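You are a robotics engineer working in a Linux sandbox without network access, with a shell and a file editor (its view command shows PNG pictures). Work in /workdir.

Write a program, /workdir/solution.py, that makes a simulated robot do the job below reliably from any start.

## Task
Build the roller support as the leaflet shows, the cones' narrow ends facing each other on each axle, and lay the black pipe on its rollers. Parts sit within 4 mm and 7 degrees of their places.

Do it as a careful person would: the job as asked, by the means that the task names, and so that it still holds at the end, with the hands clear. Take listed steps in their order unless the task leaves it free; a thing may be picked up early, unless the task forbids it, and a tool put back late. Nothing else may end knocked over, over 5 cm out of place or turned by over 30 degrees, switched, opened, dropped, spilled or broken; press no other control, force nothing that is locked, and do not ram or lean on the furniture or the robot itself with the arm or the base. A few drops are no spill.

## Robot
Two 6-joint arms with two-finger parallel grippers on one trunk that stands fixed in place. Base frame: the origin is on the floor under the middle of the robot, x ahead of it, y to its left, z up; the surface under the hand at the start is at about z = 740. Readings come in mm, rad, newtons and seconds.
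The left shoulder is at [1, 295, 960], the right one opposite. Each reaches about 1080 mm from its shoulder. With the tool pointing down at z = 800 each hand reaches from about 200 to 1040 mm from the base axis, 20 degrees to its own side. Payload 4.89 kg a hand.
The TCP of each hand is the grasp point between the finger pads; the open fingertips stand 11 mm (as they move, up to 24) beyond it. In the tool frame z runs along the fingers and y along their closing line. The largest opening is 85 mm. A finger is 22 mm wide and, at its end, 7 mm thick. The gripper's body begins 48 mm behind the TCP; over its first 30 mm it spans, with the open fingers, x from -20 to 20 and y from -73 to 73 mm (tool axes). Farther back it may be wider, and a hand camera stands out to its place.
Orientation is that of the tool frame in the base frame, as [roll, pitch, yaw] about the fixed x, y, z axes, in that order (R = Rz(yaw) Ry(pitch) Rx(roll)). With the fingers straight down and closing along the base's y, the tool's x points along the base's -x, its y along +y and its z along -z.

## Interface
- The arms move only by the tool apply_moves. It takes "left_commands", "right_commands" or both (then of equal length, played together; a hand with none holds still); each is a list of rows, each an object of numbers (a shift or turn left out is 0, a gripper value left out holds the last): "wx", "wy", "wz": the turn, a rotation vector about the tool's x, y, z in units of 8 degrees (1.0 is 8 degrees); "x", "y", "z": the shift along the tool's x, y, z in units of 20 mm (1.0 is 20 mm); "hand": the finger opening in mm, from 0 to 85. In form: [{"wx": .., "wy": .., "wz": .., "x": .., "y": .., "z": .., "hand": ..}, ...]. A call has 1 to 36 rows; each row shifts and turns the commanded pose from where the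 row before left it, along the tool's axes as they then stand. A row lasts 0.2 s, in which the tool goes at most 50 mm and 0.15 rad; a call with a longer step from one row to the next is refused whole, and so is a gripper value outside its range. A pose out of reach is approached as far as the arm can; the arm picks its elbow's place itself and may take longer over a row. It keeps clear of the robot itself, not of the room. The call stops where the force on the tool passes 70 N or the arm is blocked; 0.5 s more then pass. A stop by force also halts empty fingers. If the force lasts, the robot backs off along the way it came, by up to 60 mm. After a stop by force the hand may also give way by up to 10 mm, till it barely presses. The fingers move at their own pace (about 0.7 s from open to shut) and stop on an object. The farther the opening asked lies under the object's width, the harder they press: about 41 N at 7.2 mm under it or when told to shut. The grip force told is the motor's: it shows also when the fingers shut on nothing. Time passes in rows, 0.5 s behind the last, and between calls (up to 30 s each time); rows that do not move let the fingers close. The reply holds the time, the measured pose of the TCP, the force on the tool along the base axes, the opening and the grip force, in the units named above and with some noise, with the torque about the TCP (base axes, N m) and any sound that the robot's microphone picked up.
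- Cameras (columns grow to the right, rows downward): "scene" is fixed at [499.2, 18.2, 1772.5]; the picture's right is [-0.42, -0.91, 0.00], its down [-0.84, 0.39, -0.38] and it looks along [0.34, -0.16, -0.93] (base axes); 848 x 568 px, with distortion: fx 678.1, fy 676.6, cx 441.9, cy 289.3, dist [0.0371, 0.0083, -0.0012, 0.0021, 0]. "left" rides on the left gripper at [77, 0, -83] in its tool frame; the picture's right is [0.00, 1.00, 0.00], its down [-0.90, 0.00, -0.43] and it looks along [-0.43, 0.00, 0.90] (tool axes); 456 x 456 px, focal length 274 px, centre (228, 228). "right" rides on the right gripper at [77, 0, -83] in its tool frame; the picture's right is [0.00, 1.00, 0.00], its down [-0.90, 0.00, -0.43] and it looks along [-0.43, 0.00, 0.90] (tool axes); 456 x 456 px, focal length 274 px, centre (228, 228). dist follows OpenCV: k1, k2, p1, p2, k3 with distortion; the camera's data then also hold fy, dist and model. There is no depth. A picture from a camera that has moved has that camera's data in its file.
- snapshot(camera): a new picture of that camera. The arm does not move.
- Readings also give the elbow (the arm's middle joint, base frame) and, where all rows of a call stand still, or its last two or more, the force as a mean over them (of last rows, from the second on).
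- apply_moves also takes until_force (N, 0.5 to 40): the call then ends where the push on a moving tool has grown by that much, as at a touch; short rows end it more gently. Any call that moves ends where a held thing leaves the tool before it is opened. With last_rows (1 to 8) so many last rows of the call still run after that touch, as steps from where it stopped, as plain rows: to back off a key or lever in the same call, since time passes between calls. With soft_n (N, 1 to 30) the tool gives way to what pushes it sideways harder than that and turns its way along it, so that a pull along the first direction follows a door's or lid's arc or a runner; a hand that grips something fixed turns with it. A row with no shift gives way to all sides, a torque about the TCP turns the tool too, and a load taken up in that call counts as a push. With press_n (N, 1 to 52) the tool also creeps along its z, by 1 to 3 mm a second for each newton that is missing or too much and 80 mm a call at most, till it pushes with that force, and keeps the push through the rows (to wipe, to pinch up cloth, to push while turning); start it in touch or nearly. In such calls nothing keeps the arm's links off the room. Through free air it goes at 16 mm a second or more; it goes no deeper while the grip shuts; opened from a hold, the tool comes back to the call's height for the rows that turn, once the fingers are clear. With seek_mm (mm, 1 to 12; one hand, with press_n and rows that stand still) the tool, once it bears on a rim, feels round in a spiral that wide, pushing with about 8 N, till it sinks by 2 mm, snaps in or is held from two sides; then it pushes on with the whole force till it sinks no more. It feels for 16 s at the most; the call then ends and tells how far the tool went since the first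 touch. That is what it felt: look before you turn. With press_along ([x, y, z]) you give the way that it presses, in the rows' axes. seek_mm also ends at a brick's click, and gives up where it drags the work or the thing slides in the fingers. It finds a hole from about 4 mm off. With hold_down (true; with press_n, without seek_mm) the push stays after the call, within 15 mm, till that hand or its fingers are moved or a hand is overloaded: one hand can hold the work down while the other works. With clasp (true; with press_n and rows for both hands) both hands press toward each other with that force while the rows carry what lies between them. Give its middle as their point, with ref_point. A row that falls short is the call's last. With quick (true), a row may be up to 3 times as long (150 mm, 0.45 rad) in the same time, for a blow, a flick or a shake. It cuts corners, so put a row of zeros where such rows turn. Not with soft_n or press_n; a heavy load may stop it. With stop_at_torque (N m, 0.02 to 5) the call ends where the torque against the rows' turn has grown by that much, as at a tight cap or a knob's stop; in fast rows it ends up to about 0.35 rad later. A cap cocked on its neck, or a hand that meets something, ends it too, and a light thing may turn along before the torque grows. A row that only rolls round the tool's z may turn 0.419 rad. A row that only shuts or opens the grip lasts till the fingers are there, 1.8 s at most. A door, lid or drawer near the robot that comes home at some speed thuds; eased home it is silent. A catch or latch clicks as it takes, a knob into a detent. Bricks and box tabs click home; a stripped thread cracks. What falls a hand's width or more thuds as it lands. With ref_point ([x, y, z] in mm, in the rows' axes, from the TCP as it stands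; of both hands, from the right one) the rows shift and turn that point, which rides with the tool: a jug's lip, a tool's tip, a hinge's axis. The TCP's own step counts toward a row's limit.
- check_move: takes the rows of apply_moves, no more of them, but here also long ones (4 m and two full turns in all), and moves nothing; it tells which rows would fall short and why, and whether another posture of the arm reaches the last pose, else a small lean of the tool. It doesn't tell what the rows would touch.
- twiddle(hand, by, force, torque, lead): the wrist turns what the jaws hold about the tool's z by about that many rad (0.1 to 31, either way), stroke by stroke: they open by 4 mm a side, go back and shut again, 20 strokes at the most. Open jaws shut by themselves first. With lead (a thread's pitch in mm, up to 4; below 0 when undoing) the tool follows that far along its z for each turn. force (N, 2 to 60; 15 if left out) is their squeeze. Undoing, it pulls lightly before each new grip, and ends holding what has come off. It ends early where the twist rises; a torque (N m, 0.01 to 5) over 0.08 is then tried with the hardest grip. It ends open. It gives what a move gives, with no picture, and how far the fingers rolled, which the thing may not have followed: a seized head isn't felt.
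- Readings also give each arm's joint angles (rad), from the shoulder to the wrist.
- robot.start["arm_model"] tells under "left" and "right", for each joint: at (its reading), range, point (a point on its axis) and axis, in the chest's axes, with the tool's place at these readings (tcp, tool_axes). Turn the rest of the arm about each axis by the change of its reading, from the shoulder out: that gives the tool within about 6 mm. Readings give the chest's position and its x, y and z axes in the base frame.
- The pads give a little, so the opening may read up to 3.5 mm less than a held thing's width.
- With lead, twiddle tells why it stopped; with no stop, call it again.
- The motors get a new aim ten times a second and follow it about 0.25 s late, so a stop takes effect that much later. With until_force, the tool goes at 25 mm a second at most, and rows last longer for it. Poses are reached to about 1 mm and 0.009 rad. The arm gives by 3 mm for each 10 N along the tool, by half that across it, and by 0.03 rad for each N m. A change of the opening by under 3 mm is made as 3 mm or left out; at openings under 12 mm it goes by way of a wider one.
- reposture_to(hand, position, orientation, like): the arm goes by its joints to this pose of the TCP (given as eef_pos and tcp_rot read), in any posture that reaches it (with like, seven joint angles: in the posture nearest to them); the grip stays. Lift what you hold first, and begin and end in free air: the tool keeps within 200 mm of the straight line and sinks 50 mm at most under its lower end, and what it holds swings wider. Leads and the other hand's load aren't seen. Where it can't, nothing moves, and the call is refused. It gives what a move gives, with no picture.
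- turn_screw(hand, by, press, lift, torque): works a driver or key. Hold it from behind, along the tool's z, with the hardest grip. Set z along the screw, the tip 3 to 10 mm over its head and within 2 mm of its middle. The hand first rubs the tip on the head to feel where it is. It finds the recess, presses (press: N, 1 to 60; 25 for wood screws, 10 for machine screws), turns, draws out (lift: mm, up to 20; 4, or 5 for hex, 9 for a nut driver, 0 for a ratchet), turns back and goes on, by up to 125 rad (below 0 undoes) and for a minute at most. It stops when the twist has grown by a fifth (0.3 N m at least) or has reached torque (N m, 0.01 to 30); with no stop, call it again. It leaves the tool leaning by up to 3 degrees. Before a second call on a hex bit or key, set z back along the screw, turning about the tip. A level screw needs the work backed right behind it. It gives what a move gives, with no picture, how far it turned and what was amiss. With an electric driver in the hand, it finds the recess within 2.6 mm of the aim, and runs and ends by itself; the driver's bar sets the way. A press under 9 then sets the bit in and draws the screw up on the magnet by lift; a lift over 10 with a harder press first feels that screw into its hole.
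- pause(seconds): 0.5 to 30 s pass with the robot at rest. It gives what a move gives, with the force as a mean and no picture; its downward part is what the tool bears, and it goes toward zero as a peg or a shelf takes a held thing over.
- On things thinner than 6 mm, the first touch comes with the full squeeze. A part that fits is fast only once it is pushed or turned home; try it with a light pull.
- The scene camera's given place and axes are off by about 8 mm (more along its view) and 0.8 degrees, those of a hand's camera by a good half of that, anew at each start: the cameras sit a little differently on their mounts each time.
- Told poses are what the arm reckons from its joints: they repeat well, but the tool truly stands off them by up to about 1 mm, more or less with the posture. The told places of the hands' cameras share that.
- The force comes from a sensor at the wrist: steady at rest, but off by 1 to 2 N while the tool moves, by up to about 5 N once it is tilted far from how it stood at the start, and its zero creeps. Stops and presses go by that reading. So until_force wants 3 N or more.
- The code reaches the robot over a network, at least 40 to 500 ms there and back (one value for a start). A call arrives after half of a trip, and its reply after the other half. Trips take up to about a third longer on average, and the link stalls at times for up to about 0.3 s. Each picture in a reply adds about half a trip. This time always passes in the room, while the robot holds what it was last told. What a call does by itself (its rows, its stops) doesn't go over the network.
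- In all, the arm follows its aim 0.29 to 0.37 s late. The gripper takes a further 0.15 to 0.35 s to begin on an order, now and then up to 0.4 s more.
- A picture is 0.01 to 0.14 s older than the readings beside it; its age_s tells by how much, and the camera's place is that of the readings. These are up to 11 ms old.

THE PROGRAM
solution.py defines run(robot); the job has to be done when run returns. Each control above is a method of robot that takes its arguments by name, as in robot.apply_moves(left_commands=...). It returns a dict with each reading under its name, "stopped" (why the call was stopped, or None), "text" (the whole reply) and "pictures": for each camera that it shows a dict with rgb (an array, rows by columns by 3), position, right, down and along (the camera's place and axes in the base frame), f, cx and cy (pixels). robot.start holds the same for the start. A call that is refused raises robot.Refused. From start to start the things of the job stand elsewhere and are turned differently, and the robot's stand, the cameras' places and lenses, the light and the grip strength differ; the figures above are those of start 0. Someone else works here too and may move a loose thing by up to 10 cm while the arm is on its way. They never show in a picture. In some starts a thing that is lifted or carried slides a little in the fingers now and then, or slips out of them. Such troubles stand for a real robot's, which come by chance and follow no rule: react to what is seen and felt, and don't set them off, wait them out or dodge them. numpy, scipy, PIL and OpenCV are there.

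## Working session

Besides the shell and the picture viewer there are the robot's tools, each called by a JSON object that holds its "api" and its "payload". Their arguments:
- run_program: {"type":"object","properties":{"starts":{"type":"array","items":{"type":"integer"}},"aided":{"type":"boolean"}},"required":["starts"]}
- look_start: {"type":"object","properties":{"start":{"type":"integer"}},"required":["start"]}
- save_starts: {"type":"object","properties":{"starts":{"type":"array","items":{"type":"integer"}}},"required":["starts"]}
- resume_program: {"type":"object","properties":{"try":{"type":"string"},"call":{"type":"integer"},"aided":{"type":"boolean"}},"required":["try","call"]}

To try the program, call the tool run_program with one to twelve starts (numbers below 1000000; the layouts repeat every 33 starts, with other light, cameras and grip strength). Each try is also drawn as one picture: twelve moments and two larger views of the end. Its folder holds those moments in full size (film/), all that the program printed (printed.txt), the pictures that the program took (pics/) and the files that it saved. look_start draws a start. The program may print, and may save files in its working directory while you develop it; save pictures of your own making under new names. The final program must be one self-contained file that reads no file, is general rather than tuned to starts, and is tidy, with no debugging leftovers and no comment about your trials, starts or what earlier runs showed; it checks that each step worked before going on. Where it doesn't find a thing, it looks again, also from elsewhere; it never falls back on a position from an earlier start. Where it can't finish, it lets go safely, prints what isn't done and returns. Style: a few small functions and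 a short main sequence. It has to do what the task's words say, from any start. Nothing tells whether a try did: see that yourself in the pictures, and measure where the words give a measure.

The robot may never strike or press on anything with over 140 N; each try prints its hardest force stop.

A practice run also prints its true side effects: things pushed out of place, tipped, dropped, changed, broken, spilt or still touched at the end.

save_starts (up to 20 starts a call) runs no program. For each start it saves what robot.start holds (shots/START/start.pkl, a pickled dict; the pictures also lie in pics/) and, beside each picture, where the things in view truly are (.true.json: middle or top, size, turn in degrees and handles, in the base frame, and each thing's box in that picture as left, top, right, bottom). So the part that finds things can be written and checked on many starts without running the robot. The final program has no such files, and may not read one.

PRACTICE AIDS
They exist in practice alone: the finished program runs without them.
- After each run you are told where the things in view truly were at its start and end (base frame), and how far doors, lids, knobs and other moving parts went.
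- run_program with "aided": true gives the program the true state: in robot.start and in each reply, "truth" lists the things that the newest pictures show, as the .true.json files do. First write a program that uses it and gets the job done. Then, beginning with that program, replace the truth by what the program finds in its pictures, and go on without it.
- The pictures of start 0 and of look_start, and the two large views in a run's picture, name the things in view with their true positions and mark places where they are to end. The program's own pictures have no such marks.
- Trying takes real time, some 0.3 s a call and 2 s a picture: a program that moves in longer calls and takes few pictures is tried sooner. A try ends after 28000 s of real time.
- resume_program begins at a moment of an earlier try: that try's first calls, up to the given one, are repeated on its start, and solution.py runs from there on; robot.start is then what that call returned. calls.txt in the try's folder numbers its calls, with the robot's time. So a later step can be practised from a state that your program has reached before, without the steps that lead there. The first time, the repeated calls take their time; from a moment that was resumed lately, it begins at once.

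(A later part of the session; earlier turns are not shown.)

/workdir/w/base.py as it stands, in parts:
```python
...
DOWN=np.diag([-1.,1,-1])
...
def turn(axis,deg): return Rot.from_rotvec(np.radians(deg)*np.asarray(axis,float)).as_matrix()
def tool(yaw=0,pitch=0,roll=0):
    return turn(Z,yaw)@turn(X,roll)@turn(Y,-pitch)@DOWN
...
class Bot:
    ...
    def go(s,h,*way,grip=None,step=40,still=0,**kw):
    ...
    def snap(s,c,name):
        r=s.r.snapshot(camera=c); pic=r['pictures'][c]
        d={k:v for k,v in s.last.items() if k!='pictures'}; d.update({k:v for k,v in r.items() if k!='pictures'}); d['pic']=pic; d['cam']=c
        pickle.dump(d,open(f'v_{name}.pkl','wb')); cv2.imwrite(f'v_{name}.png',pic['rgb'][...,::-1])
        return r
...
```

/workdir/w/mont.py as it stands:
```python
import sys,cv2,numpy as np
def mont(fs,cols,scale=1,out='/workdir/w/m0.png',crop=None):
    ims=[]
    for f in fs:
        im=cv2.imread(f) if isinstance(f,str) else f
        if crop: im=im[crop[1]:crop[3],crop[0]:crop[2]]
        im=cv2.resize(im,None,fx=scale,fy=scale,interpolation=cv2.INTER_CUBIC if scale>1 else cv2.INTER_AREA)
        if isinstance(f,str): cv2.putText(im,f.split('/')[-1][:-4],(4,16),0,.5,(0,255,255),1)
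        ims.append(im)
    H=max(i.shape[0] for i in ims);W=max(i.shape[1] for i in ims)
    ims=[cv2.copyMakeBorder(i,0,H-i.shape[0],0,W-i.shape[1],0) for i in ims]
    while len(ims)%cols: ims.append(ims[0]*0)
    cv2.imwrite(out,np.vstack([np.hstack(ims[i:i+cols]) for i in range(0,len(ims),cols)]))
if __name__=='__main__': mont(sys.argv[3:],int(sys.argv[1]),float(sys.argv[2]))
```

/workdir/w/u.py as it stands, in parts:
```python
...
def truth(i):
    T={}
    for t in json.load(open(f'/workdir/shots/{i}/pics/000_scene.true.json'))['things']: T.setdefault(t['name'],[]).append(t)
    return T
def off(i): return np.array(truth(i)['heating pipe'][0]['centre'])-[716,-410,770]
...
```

View /workdir/w/m0.png

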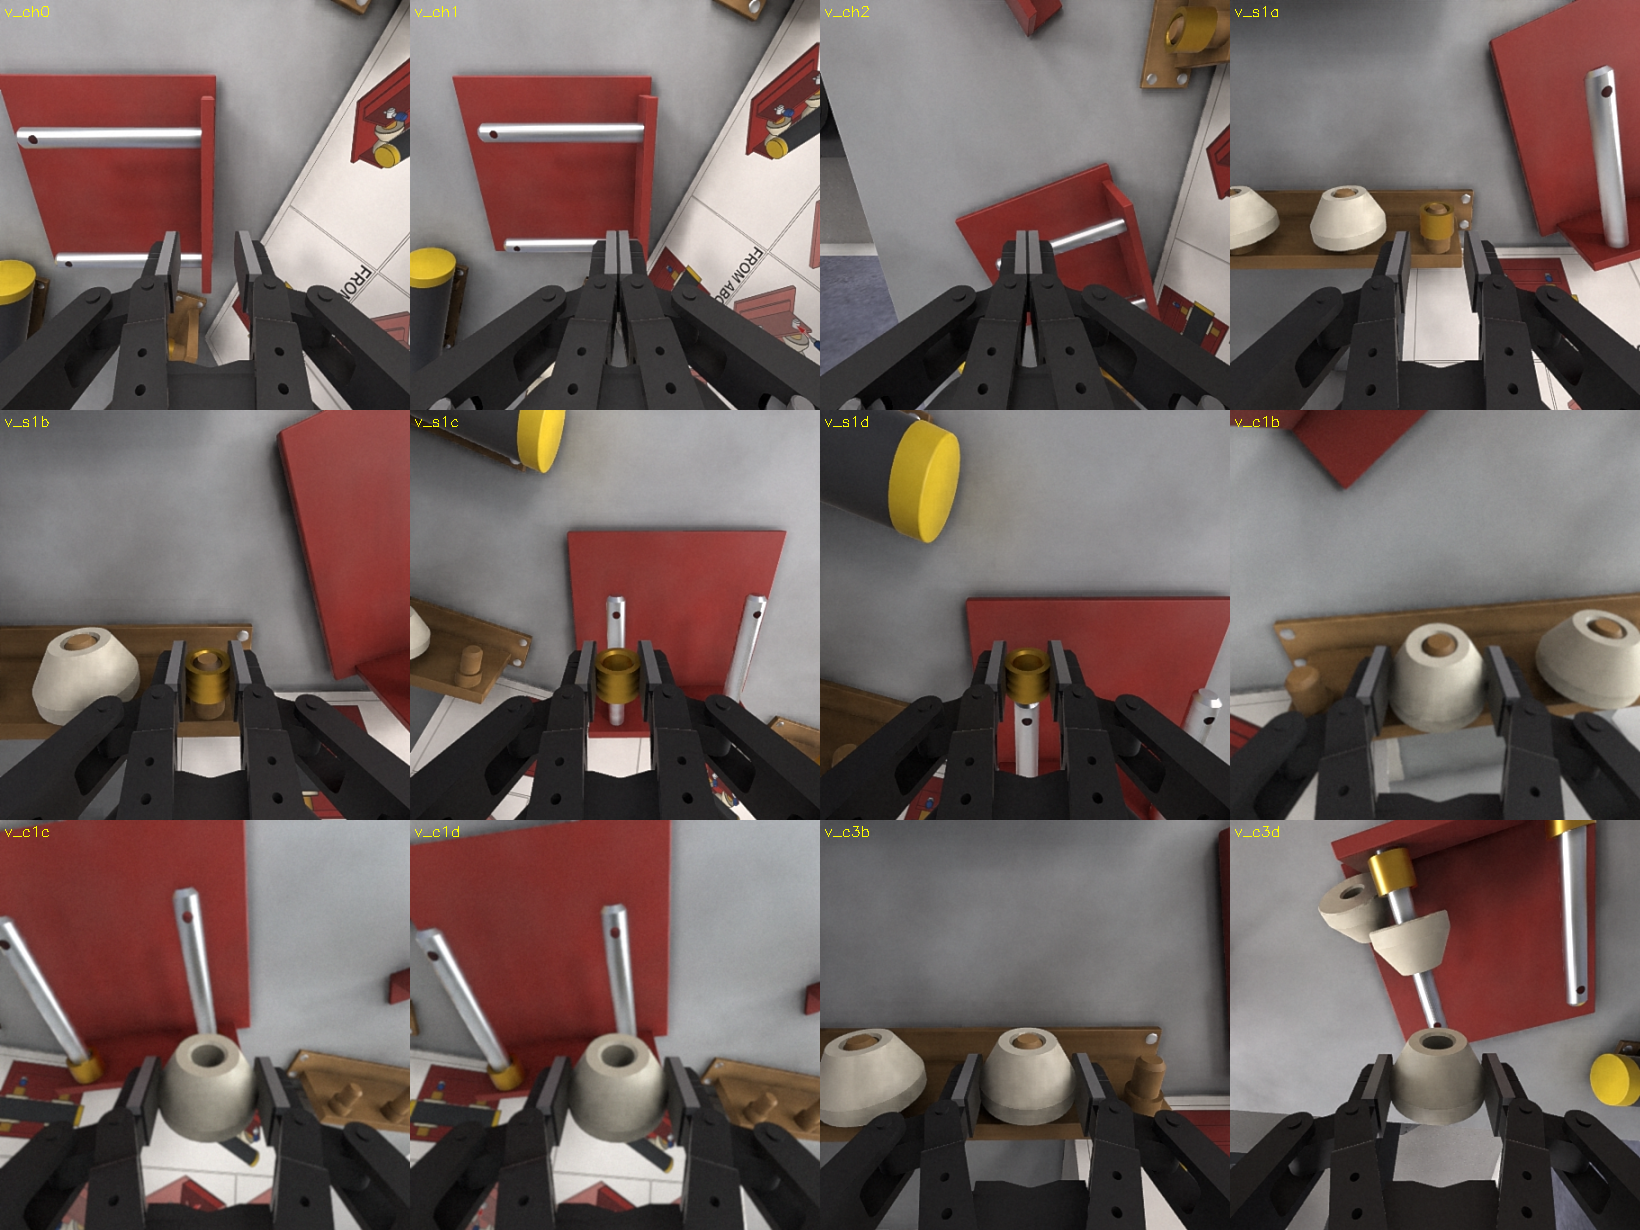

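```bash
cd /workdir; sed -n '/front cheek/,$p' runs/007_start0/printed.txt | cut -c1-170 | sed -e 's/ \[\]$//' -e 's/  */ /g' -e 's/the force on the tool changed.*/force/' | head -30; cat > w/e4.py <<'EOF'
def run(robot):
    b=Bot(robot)
    def T(name):
        t=[t for t in robot.snapshot(camera='scene')['truth'] if t['name']==name][0]; print('  TRUE',t['centre'],t['yaw'],t['tilt']); return t
    b.go('left',((400,250,1000),DOWN))
    t=T('roller chair')
    yaw=t['yaw']+90; ex=turn(Z,yaw)@X; w=np.array(t['centre'])+78*ex; w[2]=795
    R=tool(yaw-90)
    b.go('right',(w+70*Z,R),grip=30,still=2)
    b.go('right',(w,R),still=1); b.go('right',(None,None),grip=0,still=4)
    for z in (2,4,7,10,15): b.go('right',(w+z*Z,R),step=2,still=3)
    T('roller chair')
    b.go('right',(w+1*Z,R),step=2,still=3)
    w=w+1*Z-60*ex; b.go('right',(w,R),step=8,still=3); T('roller chair')
    ey=np.cross(Z,ex)
    for i in range(3):
        w=w+15*ey; b.go('right',(w,R),step=5,still=3)
    T('roller chair')
    c=w-65*ex
    for a in (-8,-16,-30,-60):
        b.go('right',*[(c+turn(Z,a+k)@(w-c),turn(Z,a+k)@R) for k in (4,2,0)],step=5,still=3); T('roller chair')
    b.snap('right','x')
    b.go('right',(None,None),grip=30,still=2); T('roller chair')
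EOF
cat w/base.py w/e4.py > solution.py
```

```text
{'name': 'front cheek', 'centre': [755.0, 119.0, 769.0], 'size': [150.0, 34.0, 59.0], 'yaw': 126.0, 'tilt': 0, 'foot_top_z': [740.0, 799.0]}
right 17 t 242.8 at [744.8 110.5 857. ] err [ 1.13 -0.27 0. ] [-0.13 -0.21 -0.12] F [-0.2, -0.6, 0.6] T [0.08, -0.02, 0.03] w 29.6 0.1
{'name': 'front cheek', 'centre': [755.0, 119.0, 769.0], 'size': [150.0, 34.0, 59.0], 'yaw': 126.0, 'tilt': 0, 'foot_top_z': [740.0, 799.0]}
right 5 t 244.7 at [744.2 110.4 797.3] err [ 0.53 -0.37 0.3 ] [ 0.18 0.24 -0.12] F [0.2, -0.6, 0.1] T [0.08, 0.02, 0.02] w 29.6 0.1
right 3 t 246.5 at [744.2 110.5 797.3] err [0. 0.1 0. ] [-0.09 -0.07 0. ] F [-0.1, -0.4, 0.3] T [0.12, 0.03, 0.06] w 5.9 40.5
right 5 t 248.4 at [743.6 110.3 886.9] err [-0.07 -0.47 -0.1 ] [ 0.18 0.24 -0.12] F [-0.2, -0.8, -2.0] T [0.1, 0.01, -0.01] w 5.9 40.5
{'name': 'roller chair', 'centre': [819.0, -171.0, 774.0], 'size': [180.0, 170.0, 69.0], 'yaw': -68.0, 'tilt': 0, 'foot_top_z': [740.0, 809.0]}
right 25 t 254.3 at [ 763.7 -193.3 836. ] err [1.26 0.55 0.5 ] [-0.17 -0.35 0.11] F [0.5, 0.2, -1.7] T [-0.02, 0.08, 0.02] w 5.9 40.1
right 6 t 256.3 at [ 765.9 -192.4 807.3] err [-0.25 -0.05 1.8 ] [-0.03 0.08 0.1 ] F [-0.3, -1.0, 2.6] T [0.13, -0.04, 0.01] w 5.9 40.2
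STOP stopped in row 1 (right hand): force
right 1 t 258.0 at [ 778.3 -187.7 807.3] err [-13.81 -5.84 1.8 ] [-0.01 0.02 0.1 ] F [2.3, 0.7, 3.1] T [0.02, 0.07, 0.02] w 5.9 39.6
STOP stopped in row 2 (right hand): force
right 11 t 259.1 at [ 778.2 -187.9 807.3] err [-19.47 -8.28 1.8 ] [-0.01 0.02 0.1 ] F [0.6, 0.1, 3.6] T [-0.24, -0.03, -0.05] w 5.9 39.6
right 3 t 261.7 at [ 778. -187.9 807.3] err [-0.2 0. 0. ] [-0.03 0.06 -0. ] F [0.4, 0.2, 0.9] T [-0.03, 0.07, 0.02] w 20.0 0.1
right 3 t 263.1 at [ 778.1 -188. 894.9] err [ 0.1 -0.1 -2.4] [-0.03 0.08 0.1 ] F [-0.1, -0.2, -0.2] T [0.0, -0.01, -0.02] w 20.0 0.1
right 14 t 266.7 at [ 778. -187.9 894.8] err [-0.1 0.1 -0.1] [ 0.09 -0.11 -0.21] F [-0.7, -0.6, -0.8] T [0.05, -0.1, 0.0] w 20.0 0.1
right 13 t 270.1 at [685.6 247.1 864.2] err [-1.34 0.16 -0.11] [ 0.01 -0.14 -0.02] F [-0.9, -1.8, -0.1] T [0.23, -0.14, 0.03] w 25.9 0.0
right 4 t 271.8 at [687.1 246.4 805.2] err [ 0.16 -0.54 0.89] [ 0.09 -0.22 -0.13] F [-0.4, -1.5, 0.8] T [0.16, 0.0, 0.04] w 25.9 0.0
right 2 t 273.6 at [687. 246.5 804.9] err [-0.1 0.1 -0.3] [0. 0. 0.] F [-0.6, -1.4, 0.9] T [0.13, -0.03, 0.03] w 15.2 40.3
right 7 t 275.7 at [687.6 247.3 895.1] err [0.66 0.36 0.79] [-0.23 0.35 0.33] F [-0.1, -1.1, 0.3] T [0.11, -0.01, 0.01] w 15.2 40.5
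{'name': 'roller chair', 'centre': [819.0, -171.0, 774.0], 'size': [180.0, 170.0, 69.0], 'yaw': -68.0, 'tilt': 0, 'foot_top_z': [740.0, 809.0]}
right 15 t 279.6 at [ 801.4 -231.8 860.8] err [ 0.13 0.29 -2.51] [-0.01 0.25 -0.05] F [0.1, -0.7, 1.0] T [0.04, 0.07, 0.03] w 15.2 41.0
STOP stopped in row 11 (right hand): force
right 11 t 282.7 at [ 801.3 -231.9 835.6] err [0.03 0.19 6.29] [ 0.12 -0.38 -0.09] F [0.1, -0.9, 1.5] T [0.04, 0.09, 0.04] w 15.2 40.4
right 3 t 284.6 at [ 801.3 -231.9 835.7] err [0. 0. 0.1] [0. 0. 0.] F [0.6, -0.8, 0.8] T [0.04, 0.11, 0.04] w 25.9 0.0
right 3 t 285.9 at [ 801.1 -231.8 925.4] err [-0.2 0.1 -0.3] [ 0.33 0.14 -0.08] F [-0.7, -1.2, 0.5] T [0.13, -0.09, 0.04] w 25.9 0.0
right 14 t 289.6 at [745.1 245.6 861.7] err [-1.84 -1.34 -2.61] [-0.27 -0.01 0.12] F [-0.1, -1.1, 0.0] T [0.1, -0.03, 0.06] w 25.9 0.0
right 4 t 291.3 at [747.1 247.7 804.4] err [0.16 0.76 0.09] [-0.27 -0.01 0.12] F [-0.1, -1.1, 0.0] T [0.1, 0.0, 0.05] w 25.9 0.0
right 2 t 292.9 at [747.1 247.7 804.5] err [0. 0. 0.1] [0. 0. 0.] F [0.0, -1.2, 0.2] T [0.12, -0.01, 0.05] w 15.2 41.0
right 7 t 295.0 at [747.6 246.1 894.8] err [ 0.66 -0.84 0.49] [ 0.17 -0.22 0.17] F [-0.4, -0.7, -0.2] T [0.07, -0.07, -0.01] w 15.2 40.8
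```

{"api": "run_program", "payload": {"starts": [0], "aided": true}}

```text
start 0: the program ran to its end; ended at 46 s after 29 calls; force stops 0; side effects: rs base is still touched; picture: runs/008_start0/film.png
truly, at the start (base frame, mm): roller chair middle [796.0, -180.0, 774.0], turned -68.0 degrees; spacer sleeve middle [888.0, 247.0, 794.0], turned -90.0 degrees; cone roller middle [881.0, 185.0, 794.0], turned -90.0 degrees; cone roller middle [881.0, 105.0, 794.0], turned -90.0 degrees; spacer sleeve middle [888.0, 43.0, 794.0], turned -90.0 degrees; linch pin middle [690.0, 250.0, 774.0], turned -90.0 degrees; spacer sleeve middle [888.0, -323.0, 794.0], turned -90.0 degrees; cone roller middle [881.0, -385.0, 794.0], turned -90.0 degrees; cone roller middle [881.0, -465.0, 794.0], turned -90.0 degrees; spacer sleeve middle [888.0, -527.0, 794.0], turned -90.0 degrees; linch pin middle [750.0, 250.0, 774.0], turned -90.0 degrees; front cheek middle [755.0, 119.0, 769.0], turned 126.0 degrees; heating pipe middle [716.0, -410.0, 770.0], turned -180.0 degrees
truly, at the end (base frame, mm): roller chair middle [709.0, -190.0, 774.0], turned -95.0 degrees; spacer sleeve middle [888.0, 247.0, 794.0], turned -90.0 degrees; cone roller middle [881.0, 185.0, 794.0], turned -90.0 degrees; cone roller middle [881.0, 105.0, 794.0], turned -90.0 degrees; spacer sleeve middle [888.0, 43.0, 794.0], turned -90.0 degrees; linch pin middle [690.0, 250.0, 774.0], turned -90.0 degrees; spacer sleeve middle [888.0, -323.0, 794.0], turned -90.0 degrees; cone roller middle [881.0, -385.0, 794.0], turned -90.0 degrees; cone roller middle [881.0, -465.0, 794.0], turned -90.0 degrees; spacer sleeve middle [888.0, -527.0, 794.0], turned -90.0 degrees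; linch pin middle [750.0, 250.0, 774.0], turned -90.0 degrees; front cheek middle [755.0, 119.0, 769.0], turned 126.0 degrees; heating pipe middle [715.0, -414.0, 770.0], turned -180.0 degrees; leaflet middle [1042.0, -140.0, 873.0], turned -90.0 degrees
.7 0.5 0.1] [ 0.06 -0.16 -0.23] F [2.9, 0.6, 1.0] T [0.22, 0.01, -0.15] w 8.1 40.7 []
right 4 t 11.1 at [ 868.6 -150.9  795.3] err [ 0.28 -0.12 -1.7 ] [-0.1  -0.06 -0.22] F [3.5, 2.2, -3.0] T [0.15, -0.07, -0.24] w 8.1 40.9 []
right 5 t 12.9 at [ 868.6 -150.9  795.3] err [ 0.28 -0.12 -3.7 ] [-0.1  -0.06 -0.22] F [8.1, 1.9, -9.3] T [0.19, -0.16, -0.23] w 8.1 41.0 []
right 7 t 15.0 at [ 867.  -150.7  797.7] err [-1.32  0.08 -4.3 ] [ 0.45 -0.04  0.18] F [3.3, 2.7, -18.6] T [0.15, -0.54, -0.1] w 8.1 40.7 []
right 7 t 18.8 at [ 869.6 -150.9  814.6] err [ 1.28 -0.12  9.6 ] [-0.14  0.35  0.3 ] F [0.7, -0.2, -26.6] T [0.6, -1.31, 0.0] w 12.6 40.1 []
right 6 t 20.8 at [ 867.6 -151.1  810.6] err [-0.72 -0.32  0.6 ] [-0.28  0.54  0.3 ] F [0.4, -0.4, -25.8] T [0.68, -1.3, -0.01] w 11.5 39.1 []
  TRUE [796.0, -180.0, 782.0] -68.0 5
right 11 t 23.9 at [ 868.4 -150.3  797.3] err [0.08 0.48 1.3 ] [-0.5   0.64 -0.22] F [1.9, 0.5, -19.6] T [0.45, -0.71, 0.01] w 8.1 40.4 []
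right 11 t 26.8 at [ 814.3 -172.5  798.1] err [1.61 0.76 2.1 ] [-0.18  0.46 -0.22] F [7.4, 3.4, -12.9] T [0.17, -0.19, -0.16] w 8.1 40.8 []
  TRUE [741.0, -201.0, 774.0] -68.0 0
right 7 t 29.1 at [ 808.2 -164.7  798.1] err [ 1.13 -5.35  2.1 ] [-0.75  0.16  1.33] F [7.0, -11.1, -7.3] T [-0.07, -0.18, 0.72] w 8.1 41.1 []
right 8 t 31.5 at [ 802.  -147.1  798.6] err [ 0.55 -1.66  2.6 ] [-0.33 -0.1   0.3 ] F [5.2, -14.4, -2.9] T [-0.07, 0.18, 0.95] w 9.2 40.9 []
right 7 t 33.6 at [ 797.  -131.9  798.8] err [ 1.17 -0.37  2.8 ] [-0.23 -0.05  0.19] F [6.3, -16.3, 0.6] T [-0.14, 0.05, 0.9] w 9.6 40.5 []
  TRUE [728.0, -168.0, 774.0] -63.0 0
right 6 t 35.7 at [ 796.8 -131.8  798.8] err [-1.83  8.36  2.8 ] [ 0.72 -0.03  0.62] F [2.3, 2.9, 7.2] T [-0.07, 0.1, 1.21] w 12.9 40.8 []
  TRUE [728.0, -168.0, 774.0] -63.0 0
right 8 t 38.2 at [ 799.1 -144.5  797.8] err [-1.11  4.59  1.8 ] [ 1.09  0.02 -0.2 ] F [2.0, 14.0, 9.8] T [0.38, 0.21, 1.0] w 14.8 41.0 []
  TRUE [727.0, -174.0, 774.0] -68.0 0
right 9 t 40.9 at [ 800.3 -165.   795.7] err [ 0.37 -0.07 -0.3 ] [ 0.28 -0.07  0.1 ] F [2.1, 13.5, 9.4] T [0.32, -0.02, 1.07] w 17.0 40.1 []
  TRUE [724.0, -181.0, 774.0] -76.0 0
right 11 t 44.0 at [ 786.4 -200.4  793.4] err [-0.39 -4.5  -2.6 ] [-0.86 -0.17  0.37] F [4.6, 4.0, 5.5] T [0.02, -0.02, 1.39] w 23.7 40.4 []
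  TRUE [709.0, -190.0, 774.0] -95.0 0
right 3 t 46.0 at [ 785.6 -201.9  783.3] err [ -0.8  -1.5 -10.1] [ 0.85 -1.78 -2.3 ] F [7.3, 1.2, 1.4] T [-0.04, 0.25, 0.15] w 30.7 1.9 []
  TRUE [709.0, -190.0, 774.0] -95.0 0
```

```bash
cd /workdir; cat runs/008_start0/printed.txt | cut -c1-190 | sed -e 's/ \[\]$//' -e 's/  */ /g' | head -40
```

```text
left 7 t 2.2 at [400.4 250.2 999.7] err [ 0.4 0.2 -0.3] [-0.21 -0.17 0.03] F [0.4, 0.0, 0.2] T [0.0, 0.06, 0.0] w 85.1 0.1
 TRUE [796.0, -180.0, 774.0] -68.0 0
right 14 t 5.8 at [ 868.9 -150.7 864.1] err [ 0.58 0.08 -0.9 ] [0.18 0.17 0.07] F [0.2, -0.7, 0.0] T [0.08, 0.04, 0.04] w 30.3 0.0
right 3 t 7.2 at [ 867.7 -151.5 795.1] err [-0.62 -0.72 0.1 ] [-0.04 -0.36 0.01] F [0.8, -0.2, 0.1] T [0.01, 0.14, 0.03] w 30.3 0.1
right 5 t 9.5 at [ 868.4 -151. 795.2] err [0.7 0.5 0.1] [ 0.06 -0.16 -0.23] F [2.9, 0.6, 1.0] T [0.22, 0.01, -0.15] w 8.1 40.7
right 4 t 11.1 at [ 868.6 -150.9 795.3] err [ 0.28 -0.12 -1.7 ] [-0.1 -0.06 -0.22] F [3.5, 2.2, -3.0] T [0.15, -0.07, -0.24] w 8.1 40.9
right 5 t 12.9 at [ 868.6 -150.9 795.3] err [ 0.28 -0.12 -3.7 ] [-0.1 -0.06 -0.22] F [8.1, 1.9, -9.3] T [0.19, -0.16, -0.23] w 8.1 41.0
right 7 t 15.0 at [ 867. -150.7 797.7] err [-1.32 0.08 -4.3 ] [ 0.45 -0.04 0.18] F [3.3, 2.7, -18.6] T [0.15, -0.54, -0.1] w 8.1 40.7
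right 7 t 18.8 at [ 869.6 -150.9 814.6] err [ 1.28 -0.12 9.6 ] [-0.14 0.35 0.3 ] F [0.7, -0.2, -26.6] T [0.6, -1.31, 0.0] w 12.6 40.1
right 6 t 20.8 at [ 867.6 -151.1 810.6] err [-0.72 -0.32 0.6 ] [-0.28 0.54 0.3 ] F [0.4, -0.4, -25.8] T [0.68, -1.3, -0.01] w 11.5 39.1
 TRUE [796.0, -180.0, 782.0] -68.0 5
right 11 t 23.9 at [ 868.4 -150.3 797.3] err [0.08 0.48 1.3 ] [-0.5 0.64 -0.22] F [1.9, 0.5, -19.6] T [0.45, -0.71, 0.01] w 8.1 40.4
right 11 t 26.8 at [ 814.3 -172.5 798.1] err [1.61 0.76 2.1 ] [-0.18 0.46 -0.22] F [7.4, 3.4, -12.9] T [0.17, -0.19, -0.16] w 8.1 40.8
 TRUE [741.0, -201.0, 774.0] -68.0 0
right 7 t 29.1 at [ 808.2 -164.7 798.1] err [ 1.13 -5.35 2.1 ] [-0.75 0.16 1.33] F [7.0, -11.1, -7.3] T [-0.07, -0.18, 0.72] w 8.1 41.1
right 8 t 31.5 at [ 802. -147.1 798.6] err [ 0.55 -1.66 2.6 ] [-0.33 -0.1 0.3 ] F [5.2, -14.4, -2.9] T [-0.07, 0.18, 0.95] w 9.2 40.9
right 7 t 33.6 at [ 797. -131.9 798.8] err [ 1.17 -0.37 2.8 ] [-0.23 -0.05 0.19] F [6.3, -16.3, 0.6] T [-0.14, 0.05, 0.9] w 9.6 40.5
 TRUE [728.0, -168.0, 774.0] -63.0 0
right 6 t 35.7 at [ 796.8 -131.8 798.8] err [-1.83 8.36 2.8 ] [ 0.72 -0.03 0.62] F [2.3, 2.9, 7.2] T [-0.07, 0.1, 1.21] w 12.9 40.8
 TRUE [728.0, -168.0, 774.0] -63.0 0
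right 8 t 38.2 at [ 799.1 -144.5 797.8] err [-1.11 4.59 1.8 ] [ 1.09 0.02 -0.2 ] F [2.0, 14.0, 9.8] T [0.38, 0.21, 1.0] w 14.8 41.0
 TRUE [727.0, -174.0, 774.0] -68.0 0
right 9 t 40.9 at [ 800.3 -165. 795.7] err [ 0.37 -0.07 -0.3 ] [ 0.28 -0.07 0.1 ] F [2.1, 13.5, 9.4] T [0.32, -0.02, 1.07] w 17.0 40.1
 TRUE [724.0, -181.0, 774.0] -76.0 0
right 11 t 44.0 at [ 786.4 -200.4 793.4] err [-0.39 -4.5 -2.6 ] [-0.86 -0.17 0.37] F [4.6, 4.0, 5.5] T [0.02, -0.02, 1.39] w 23.7 40.4
 TRUE [709.0, -190.0, 774.0] -95.0 0
right 3 t 46.0 at [ 785.6 -201.9 783.3] err [ -0.8 -1.5 -10.1] [ 0.85 -1.78 -2.3 ] F [7.3, 1.2, 1.4] T [-0.04, 0.25, 0.15] w 30.7 1.9
 TRUE [709.0, -190.0, 774.0] -95.0 0
```

```bash
cd /workdir/runs/007_start0; python3 ../../w/mont.py 4 0.95 v_k0.png v_k1.png v_k2.png v_p0a.png v_p0b.png v_p1d.png v_pi0.png v_pi1.png; cd ../../w; python3 -c "
from u import *
import collections
S=collections.Counter()
for i in range(33):
    o=off(i);T=truth(i)
    for n in ('cone roller','spacer sleeve','linch pin'):
        for t in T[n]: S[(n,*(np.round((np.array(t['centre'])-o)/4)*4).tolist(),t['yaw'])]+=1
    S[tuple((np.round(o/10)*10).tolist())]+=1
print(S)
"
```

```text
Counter({('cone roller', 880.0, -384.0, 792.0, -90.0): 33, ('cone roller', 880.0, -464.0, 792.0, -90.0): 33, ('spacer sleeve', 888.0, 248.0, 792.0, -90.0): 33, ('spacer sleeve', 888.0, 44.0, 792.0, -90.0): 33, ('spacer sleeve', 888.0, -324.0, 792.0, -90.0): 33, ('spacer sleeve', 888.0, -528.0, 792.0, -90.0): 33, ('linch pin', 752.0, 248.0, 776.0, -90.0): 33, ('cone roller', 880.0, 184.0, 792.0, -90.0): 23, ('cone roller', 880.0, 104.0, 792.0, -90.0): 23, ('linch pin', 688.0, 248.0, 776.0, -90.0): 23, (0.0, 0.0, 0.0): 13, ('cone roller', 884.0, 184.0, 792.0, -90.0): 10, ('cone roller', 884.0, 104.0, 792.0, -90.0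): 10, ('linch pin', 692.0, 248.0, 776.0, -90.0): 10, (50.0, -50.0, 0.0): 7, (-0.0, -50.0, 0.0): 7, (0.0, 50.0, 0.0): 4, (50.0, 0.0, 0.0): 1, (-0.0, -100.0, 0.0): 1})
```

View /workdir/w/m0.png

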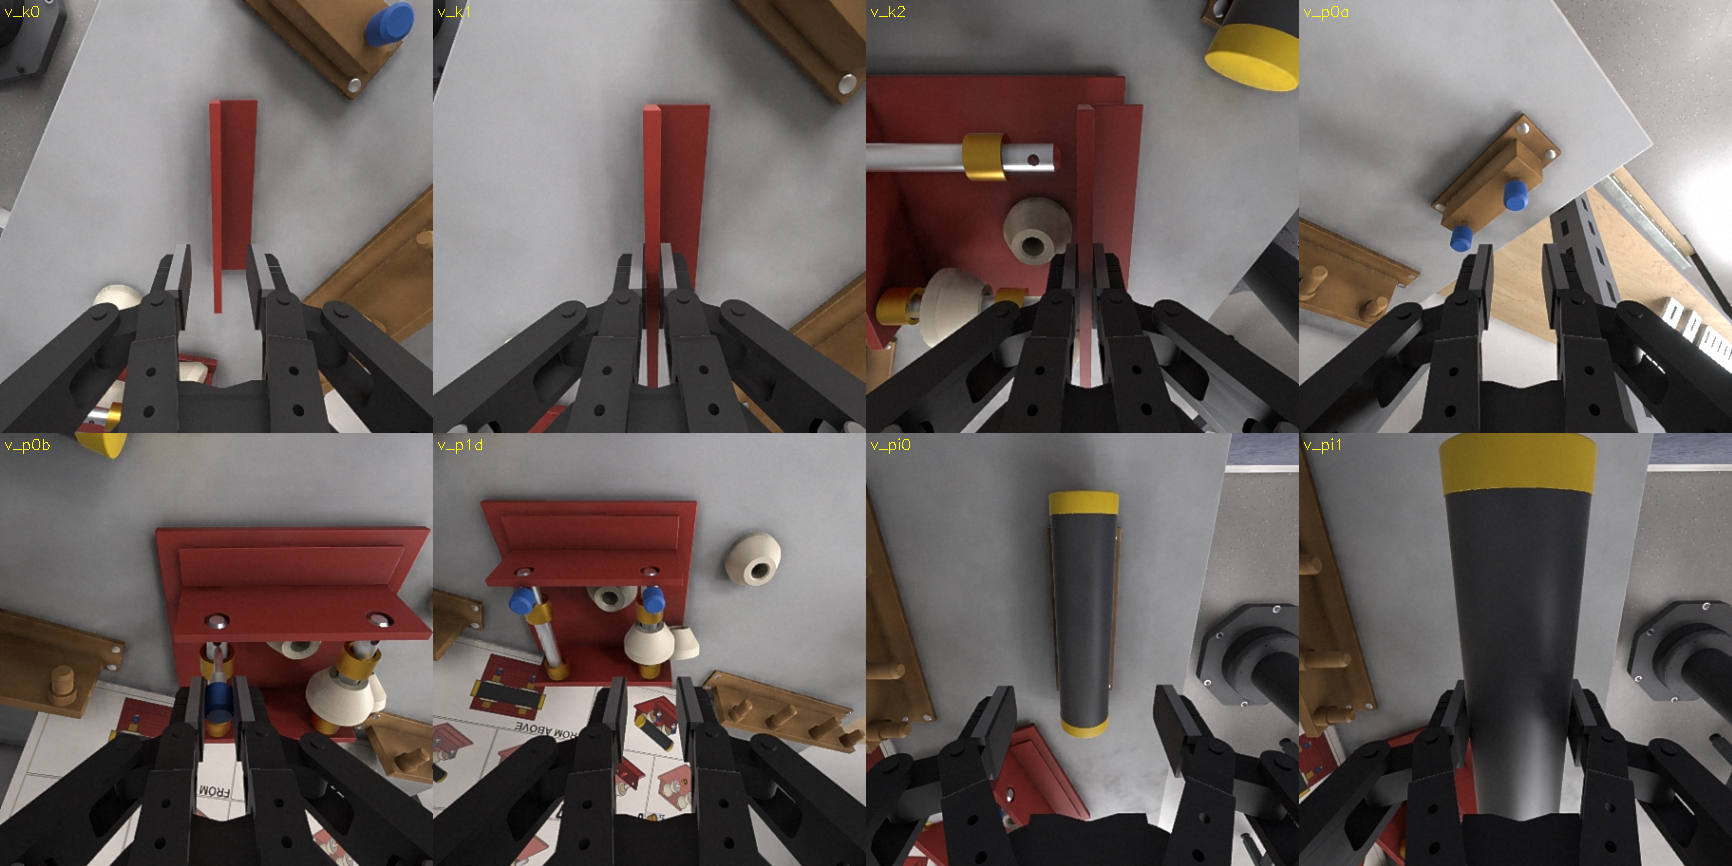

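```bash
cd /workdir; ls; ls w; cat w/base.py; cat w/u.py
```

```text
pics
runs
shots
solution.py
start0
w
base.py
d2.py
dims.py
e1.py
e2.py
e3.py
e4.py
g.py
leaf.png
m0.png
m1.png
m2.png
mont.py
u.py
import numpy as np, cv2, pickle, time
from scipy.spatial.transform import Rotation as Rot
np.set_printoptions(precision=2,suppress=True,linewidth=170)
X,Y,Z=np.eye(3)
DOWN=np.diag([-1.,1,-1])
def unit(v): return np.asarray(v,float)/np.linalg.norm(v)
def turn(axis,deg): return Rot.from_rotvec(np.radians(deg)*np.asarray(axis,float)).as_matrix()
def tool(yaw=0,pitch=0,roll=0):
    return turn(Z,yaw)@turn(X,roll)@turn(Y,-pitch)@DOWN
def links(hand,p,R):
    s=1 if hand=='left' else -1
    base=np.array([60,420.*s,960]); z=R[:,2]
    w3=p-242*z; d=w3-base; r=np.hypot(d[0],d[1])
    h=np.arctan2(d[1],d[0])+s*np.arcsin(134/r)
    u=np.array([np.cos(h),np.sin(h),0]); n=np.cross(Z,u)
    a=unit(np.cross(z,n)); w2=w3-100*a; w1=w2+127*s*n
    e=np.array([(w1-base)@u,w1[2]-base[2]]); L=np.linalg.norm(e)
    up=np.arctan2(e[1],e[0])+np.arccos(np.clip((425**2+L*L-392**2)/(850*L),-1,1))
    el=base+425*(np.cos(up)*u+np.sin(up)*Z)-7*s*n
    roll=np.degrees(np.arctan2(np.cross(a,-R[:,0])@z,-a@R[:,0]))
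    segs=[(el,w1,44),(w1+20*s*n,w2,44),(w2-20*a,w3,44),(w3-20*z,p-100*z,42),(p-63*z-55*R[:,1],p-63*z+55*R[:,1],22),(p+R@[85,0,-95],p+R@[40,0,-130],24)]
    P=np.vstack([np.c_[np.linspace(A,B,30),np.full(30,r_)] for A,B,r_ in segs])
    return P,817-L,roll,(el,w1,w2,w3)
def clearance(hand,p,R,off):
    P,slack,roll,_=links(hand,np.array(p,float),R); Q=P[:,:3]-off; r=P[:,3]
    shelf=np.hypot(np.maximum(696-Q[:,0],0),np.maximum(355-Q[:,1],0))-r
    wall=Q[:,1]+648-r; back=1140-Q[:,0]-r
    lf=np.maximum(np.maximum((950-Q[:,0])*.856+(Q[:,2]-740)*.517,np.abs(Q[:,1]+140)-215),Q[:,2]-995)-r
    return dict(shelf=shelf.min().round(),wall=wall.min().round(),back=back.min().round(),leaf=lf.min().round(),low=(Q[:,2]-r).min().round(),slack=round(slack),roll=round(roll))
class Bot:
    def __init__(s,robot):
        s.r=robot; s.last=robot.start; s.n=0; s.log=[]
    def pose(s,h):
        return np.array(s.last[h+'_eef_pos'],float),Rot.from_euler('xyz',s.last[h+'_tcp_rot']).as_matrix()
    def go(s,h,*way,grip=None,step=40,still=0,**kw):
        p,R=s.pose(h); rows=[]
        for q,Q in way:
            q=p if q is None else np.array(q,float); Q=R if Q is None else Q
            w=Rot.from_matrix(R.T@Q).as_rotvec()
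            n=int(max(1,np.ceil(np.linalg.norm(q-p)/step),np.ceil(np.linalg.norm(w)/.14)))
            for i in range(n):
                d=R.T@(q-p)/n/20; ww=w/n/np.radians(8)
                rows.append(dict(zip(('x','y','z','wx','wy','wz'),map(float,np.r_[d,ww]))))
                R=R@Rot.from_rotvec(w/n).as_matrix()
            p=q
        rows+=[{'x':0.} for _ in range(still)]
        if grip is not None: rows[0]['hand']=float(grip)
        for i in range(0,len(rows),36):
            t=time.time()
            s.last=s.r.apply_moves(**{h+'_commands':rows[i:i+36]},**kw)
            if s.last['stopped']: print('STOP',s.last['stopped']); break
        a,A=s.pose(h)
        print(h,len(rows),'t',s.last['time_s'],'at',a,'err',a-p,np.degrees(Rot.from_matrix(A@R.T).as_rotvec()),'F',s.last[h+'_force'],'T',s.last[h+'_ft_torque'],'w',s.last[h+'_grip_width'],s.last[h+'_grasp_force'],list(s.last.get('pictures',{})))
        return s.last
    def snap(s,c,name):
        r=s.r.snapshot(camera=c); pic=r['pictures'][c]
        d={k:v for k,v in s.last.items() if k!='pictures'}; d.update({k:v for k,v in r.items() if k!='pictures'}); d['pic']=pic; d['cam']=c
        pickle.dump(d,open(f'v_{name}.pkl','wb')); cv2.imwrite(f'v_{name}.png',pic['rgb'][...,::-1])
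        return r
def look_at(target,dist,R):
    return np.array(target,float)-R@(np.array([77,0,-83.])+dist*np.array([-.43,0,.903]))
import json,pickle,numpy as np,cv2
np.set_printoptions(precision=2,suppress=True,linewidth=160)
def shot(i): return pickle.load(open(f'/workdir/shots/{i}/start.pkl','rb'))
def truth(i):
    T={}
    for t in json.load(open(f'/workdir/shots/{i}/pics/000_scene.true.json'))['things']: T.setdefault(t['name'],[]).append(t)
    return T
def off(i): return np.array(truth(i)['heating pipe'][0]['centre'])-[716,-410,770]
def KD(c): return np.array([[c['f'],0,c['cx']],[0,c.get('fy',c['f']),c['cy']],[0,0,1.]]),np.array(c.get('dist',[0]*5),float)
def Rc(c): return np.array([c['right'],c['down'],c['along']],float).T
def ray(c,uv):
    K,D=KD(c); n=cv2.undistortPoints(np.array(uv,float).reshape(-1,1,2),K,D).reshape(-1,2)
    d=np.c_[n,np.ones(len(n))]@Rc(c).T
    return d/np.linalg.norm(d,axis=1)[:,None]
def onz(c,uv,z):
    d=ray(c,uv); p=np.array(c['position'],float); return p+d*((z-p[2])/d[:,2])[:,None]
def proj(c,P):
    K,D=KD(c); Q=(np.array(P,float).reshape(-1,3)-c['position'])@Rc(c)
    uv=cv2.projectPoints(Q,np.zeros(3),np.zeros(3),K,D)[0].reshape(-1,2); uv[Q[:,2]<5]=np.nan
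    return uv
def tri(obs):
    A=np.zeros((3,3));b=np.zeros(3)
    for c,uv,o in obs:
        d=ray(c,uv)[0];M=np.eye(3)-np.outer(d,d);A+=M;b+=M@(np.array(c['position'])-o)
    return np.linalg.solve(A,b)
```

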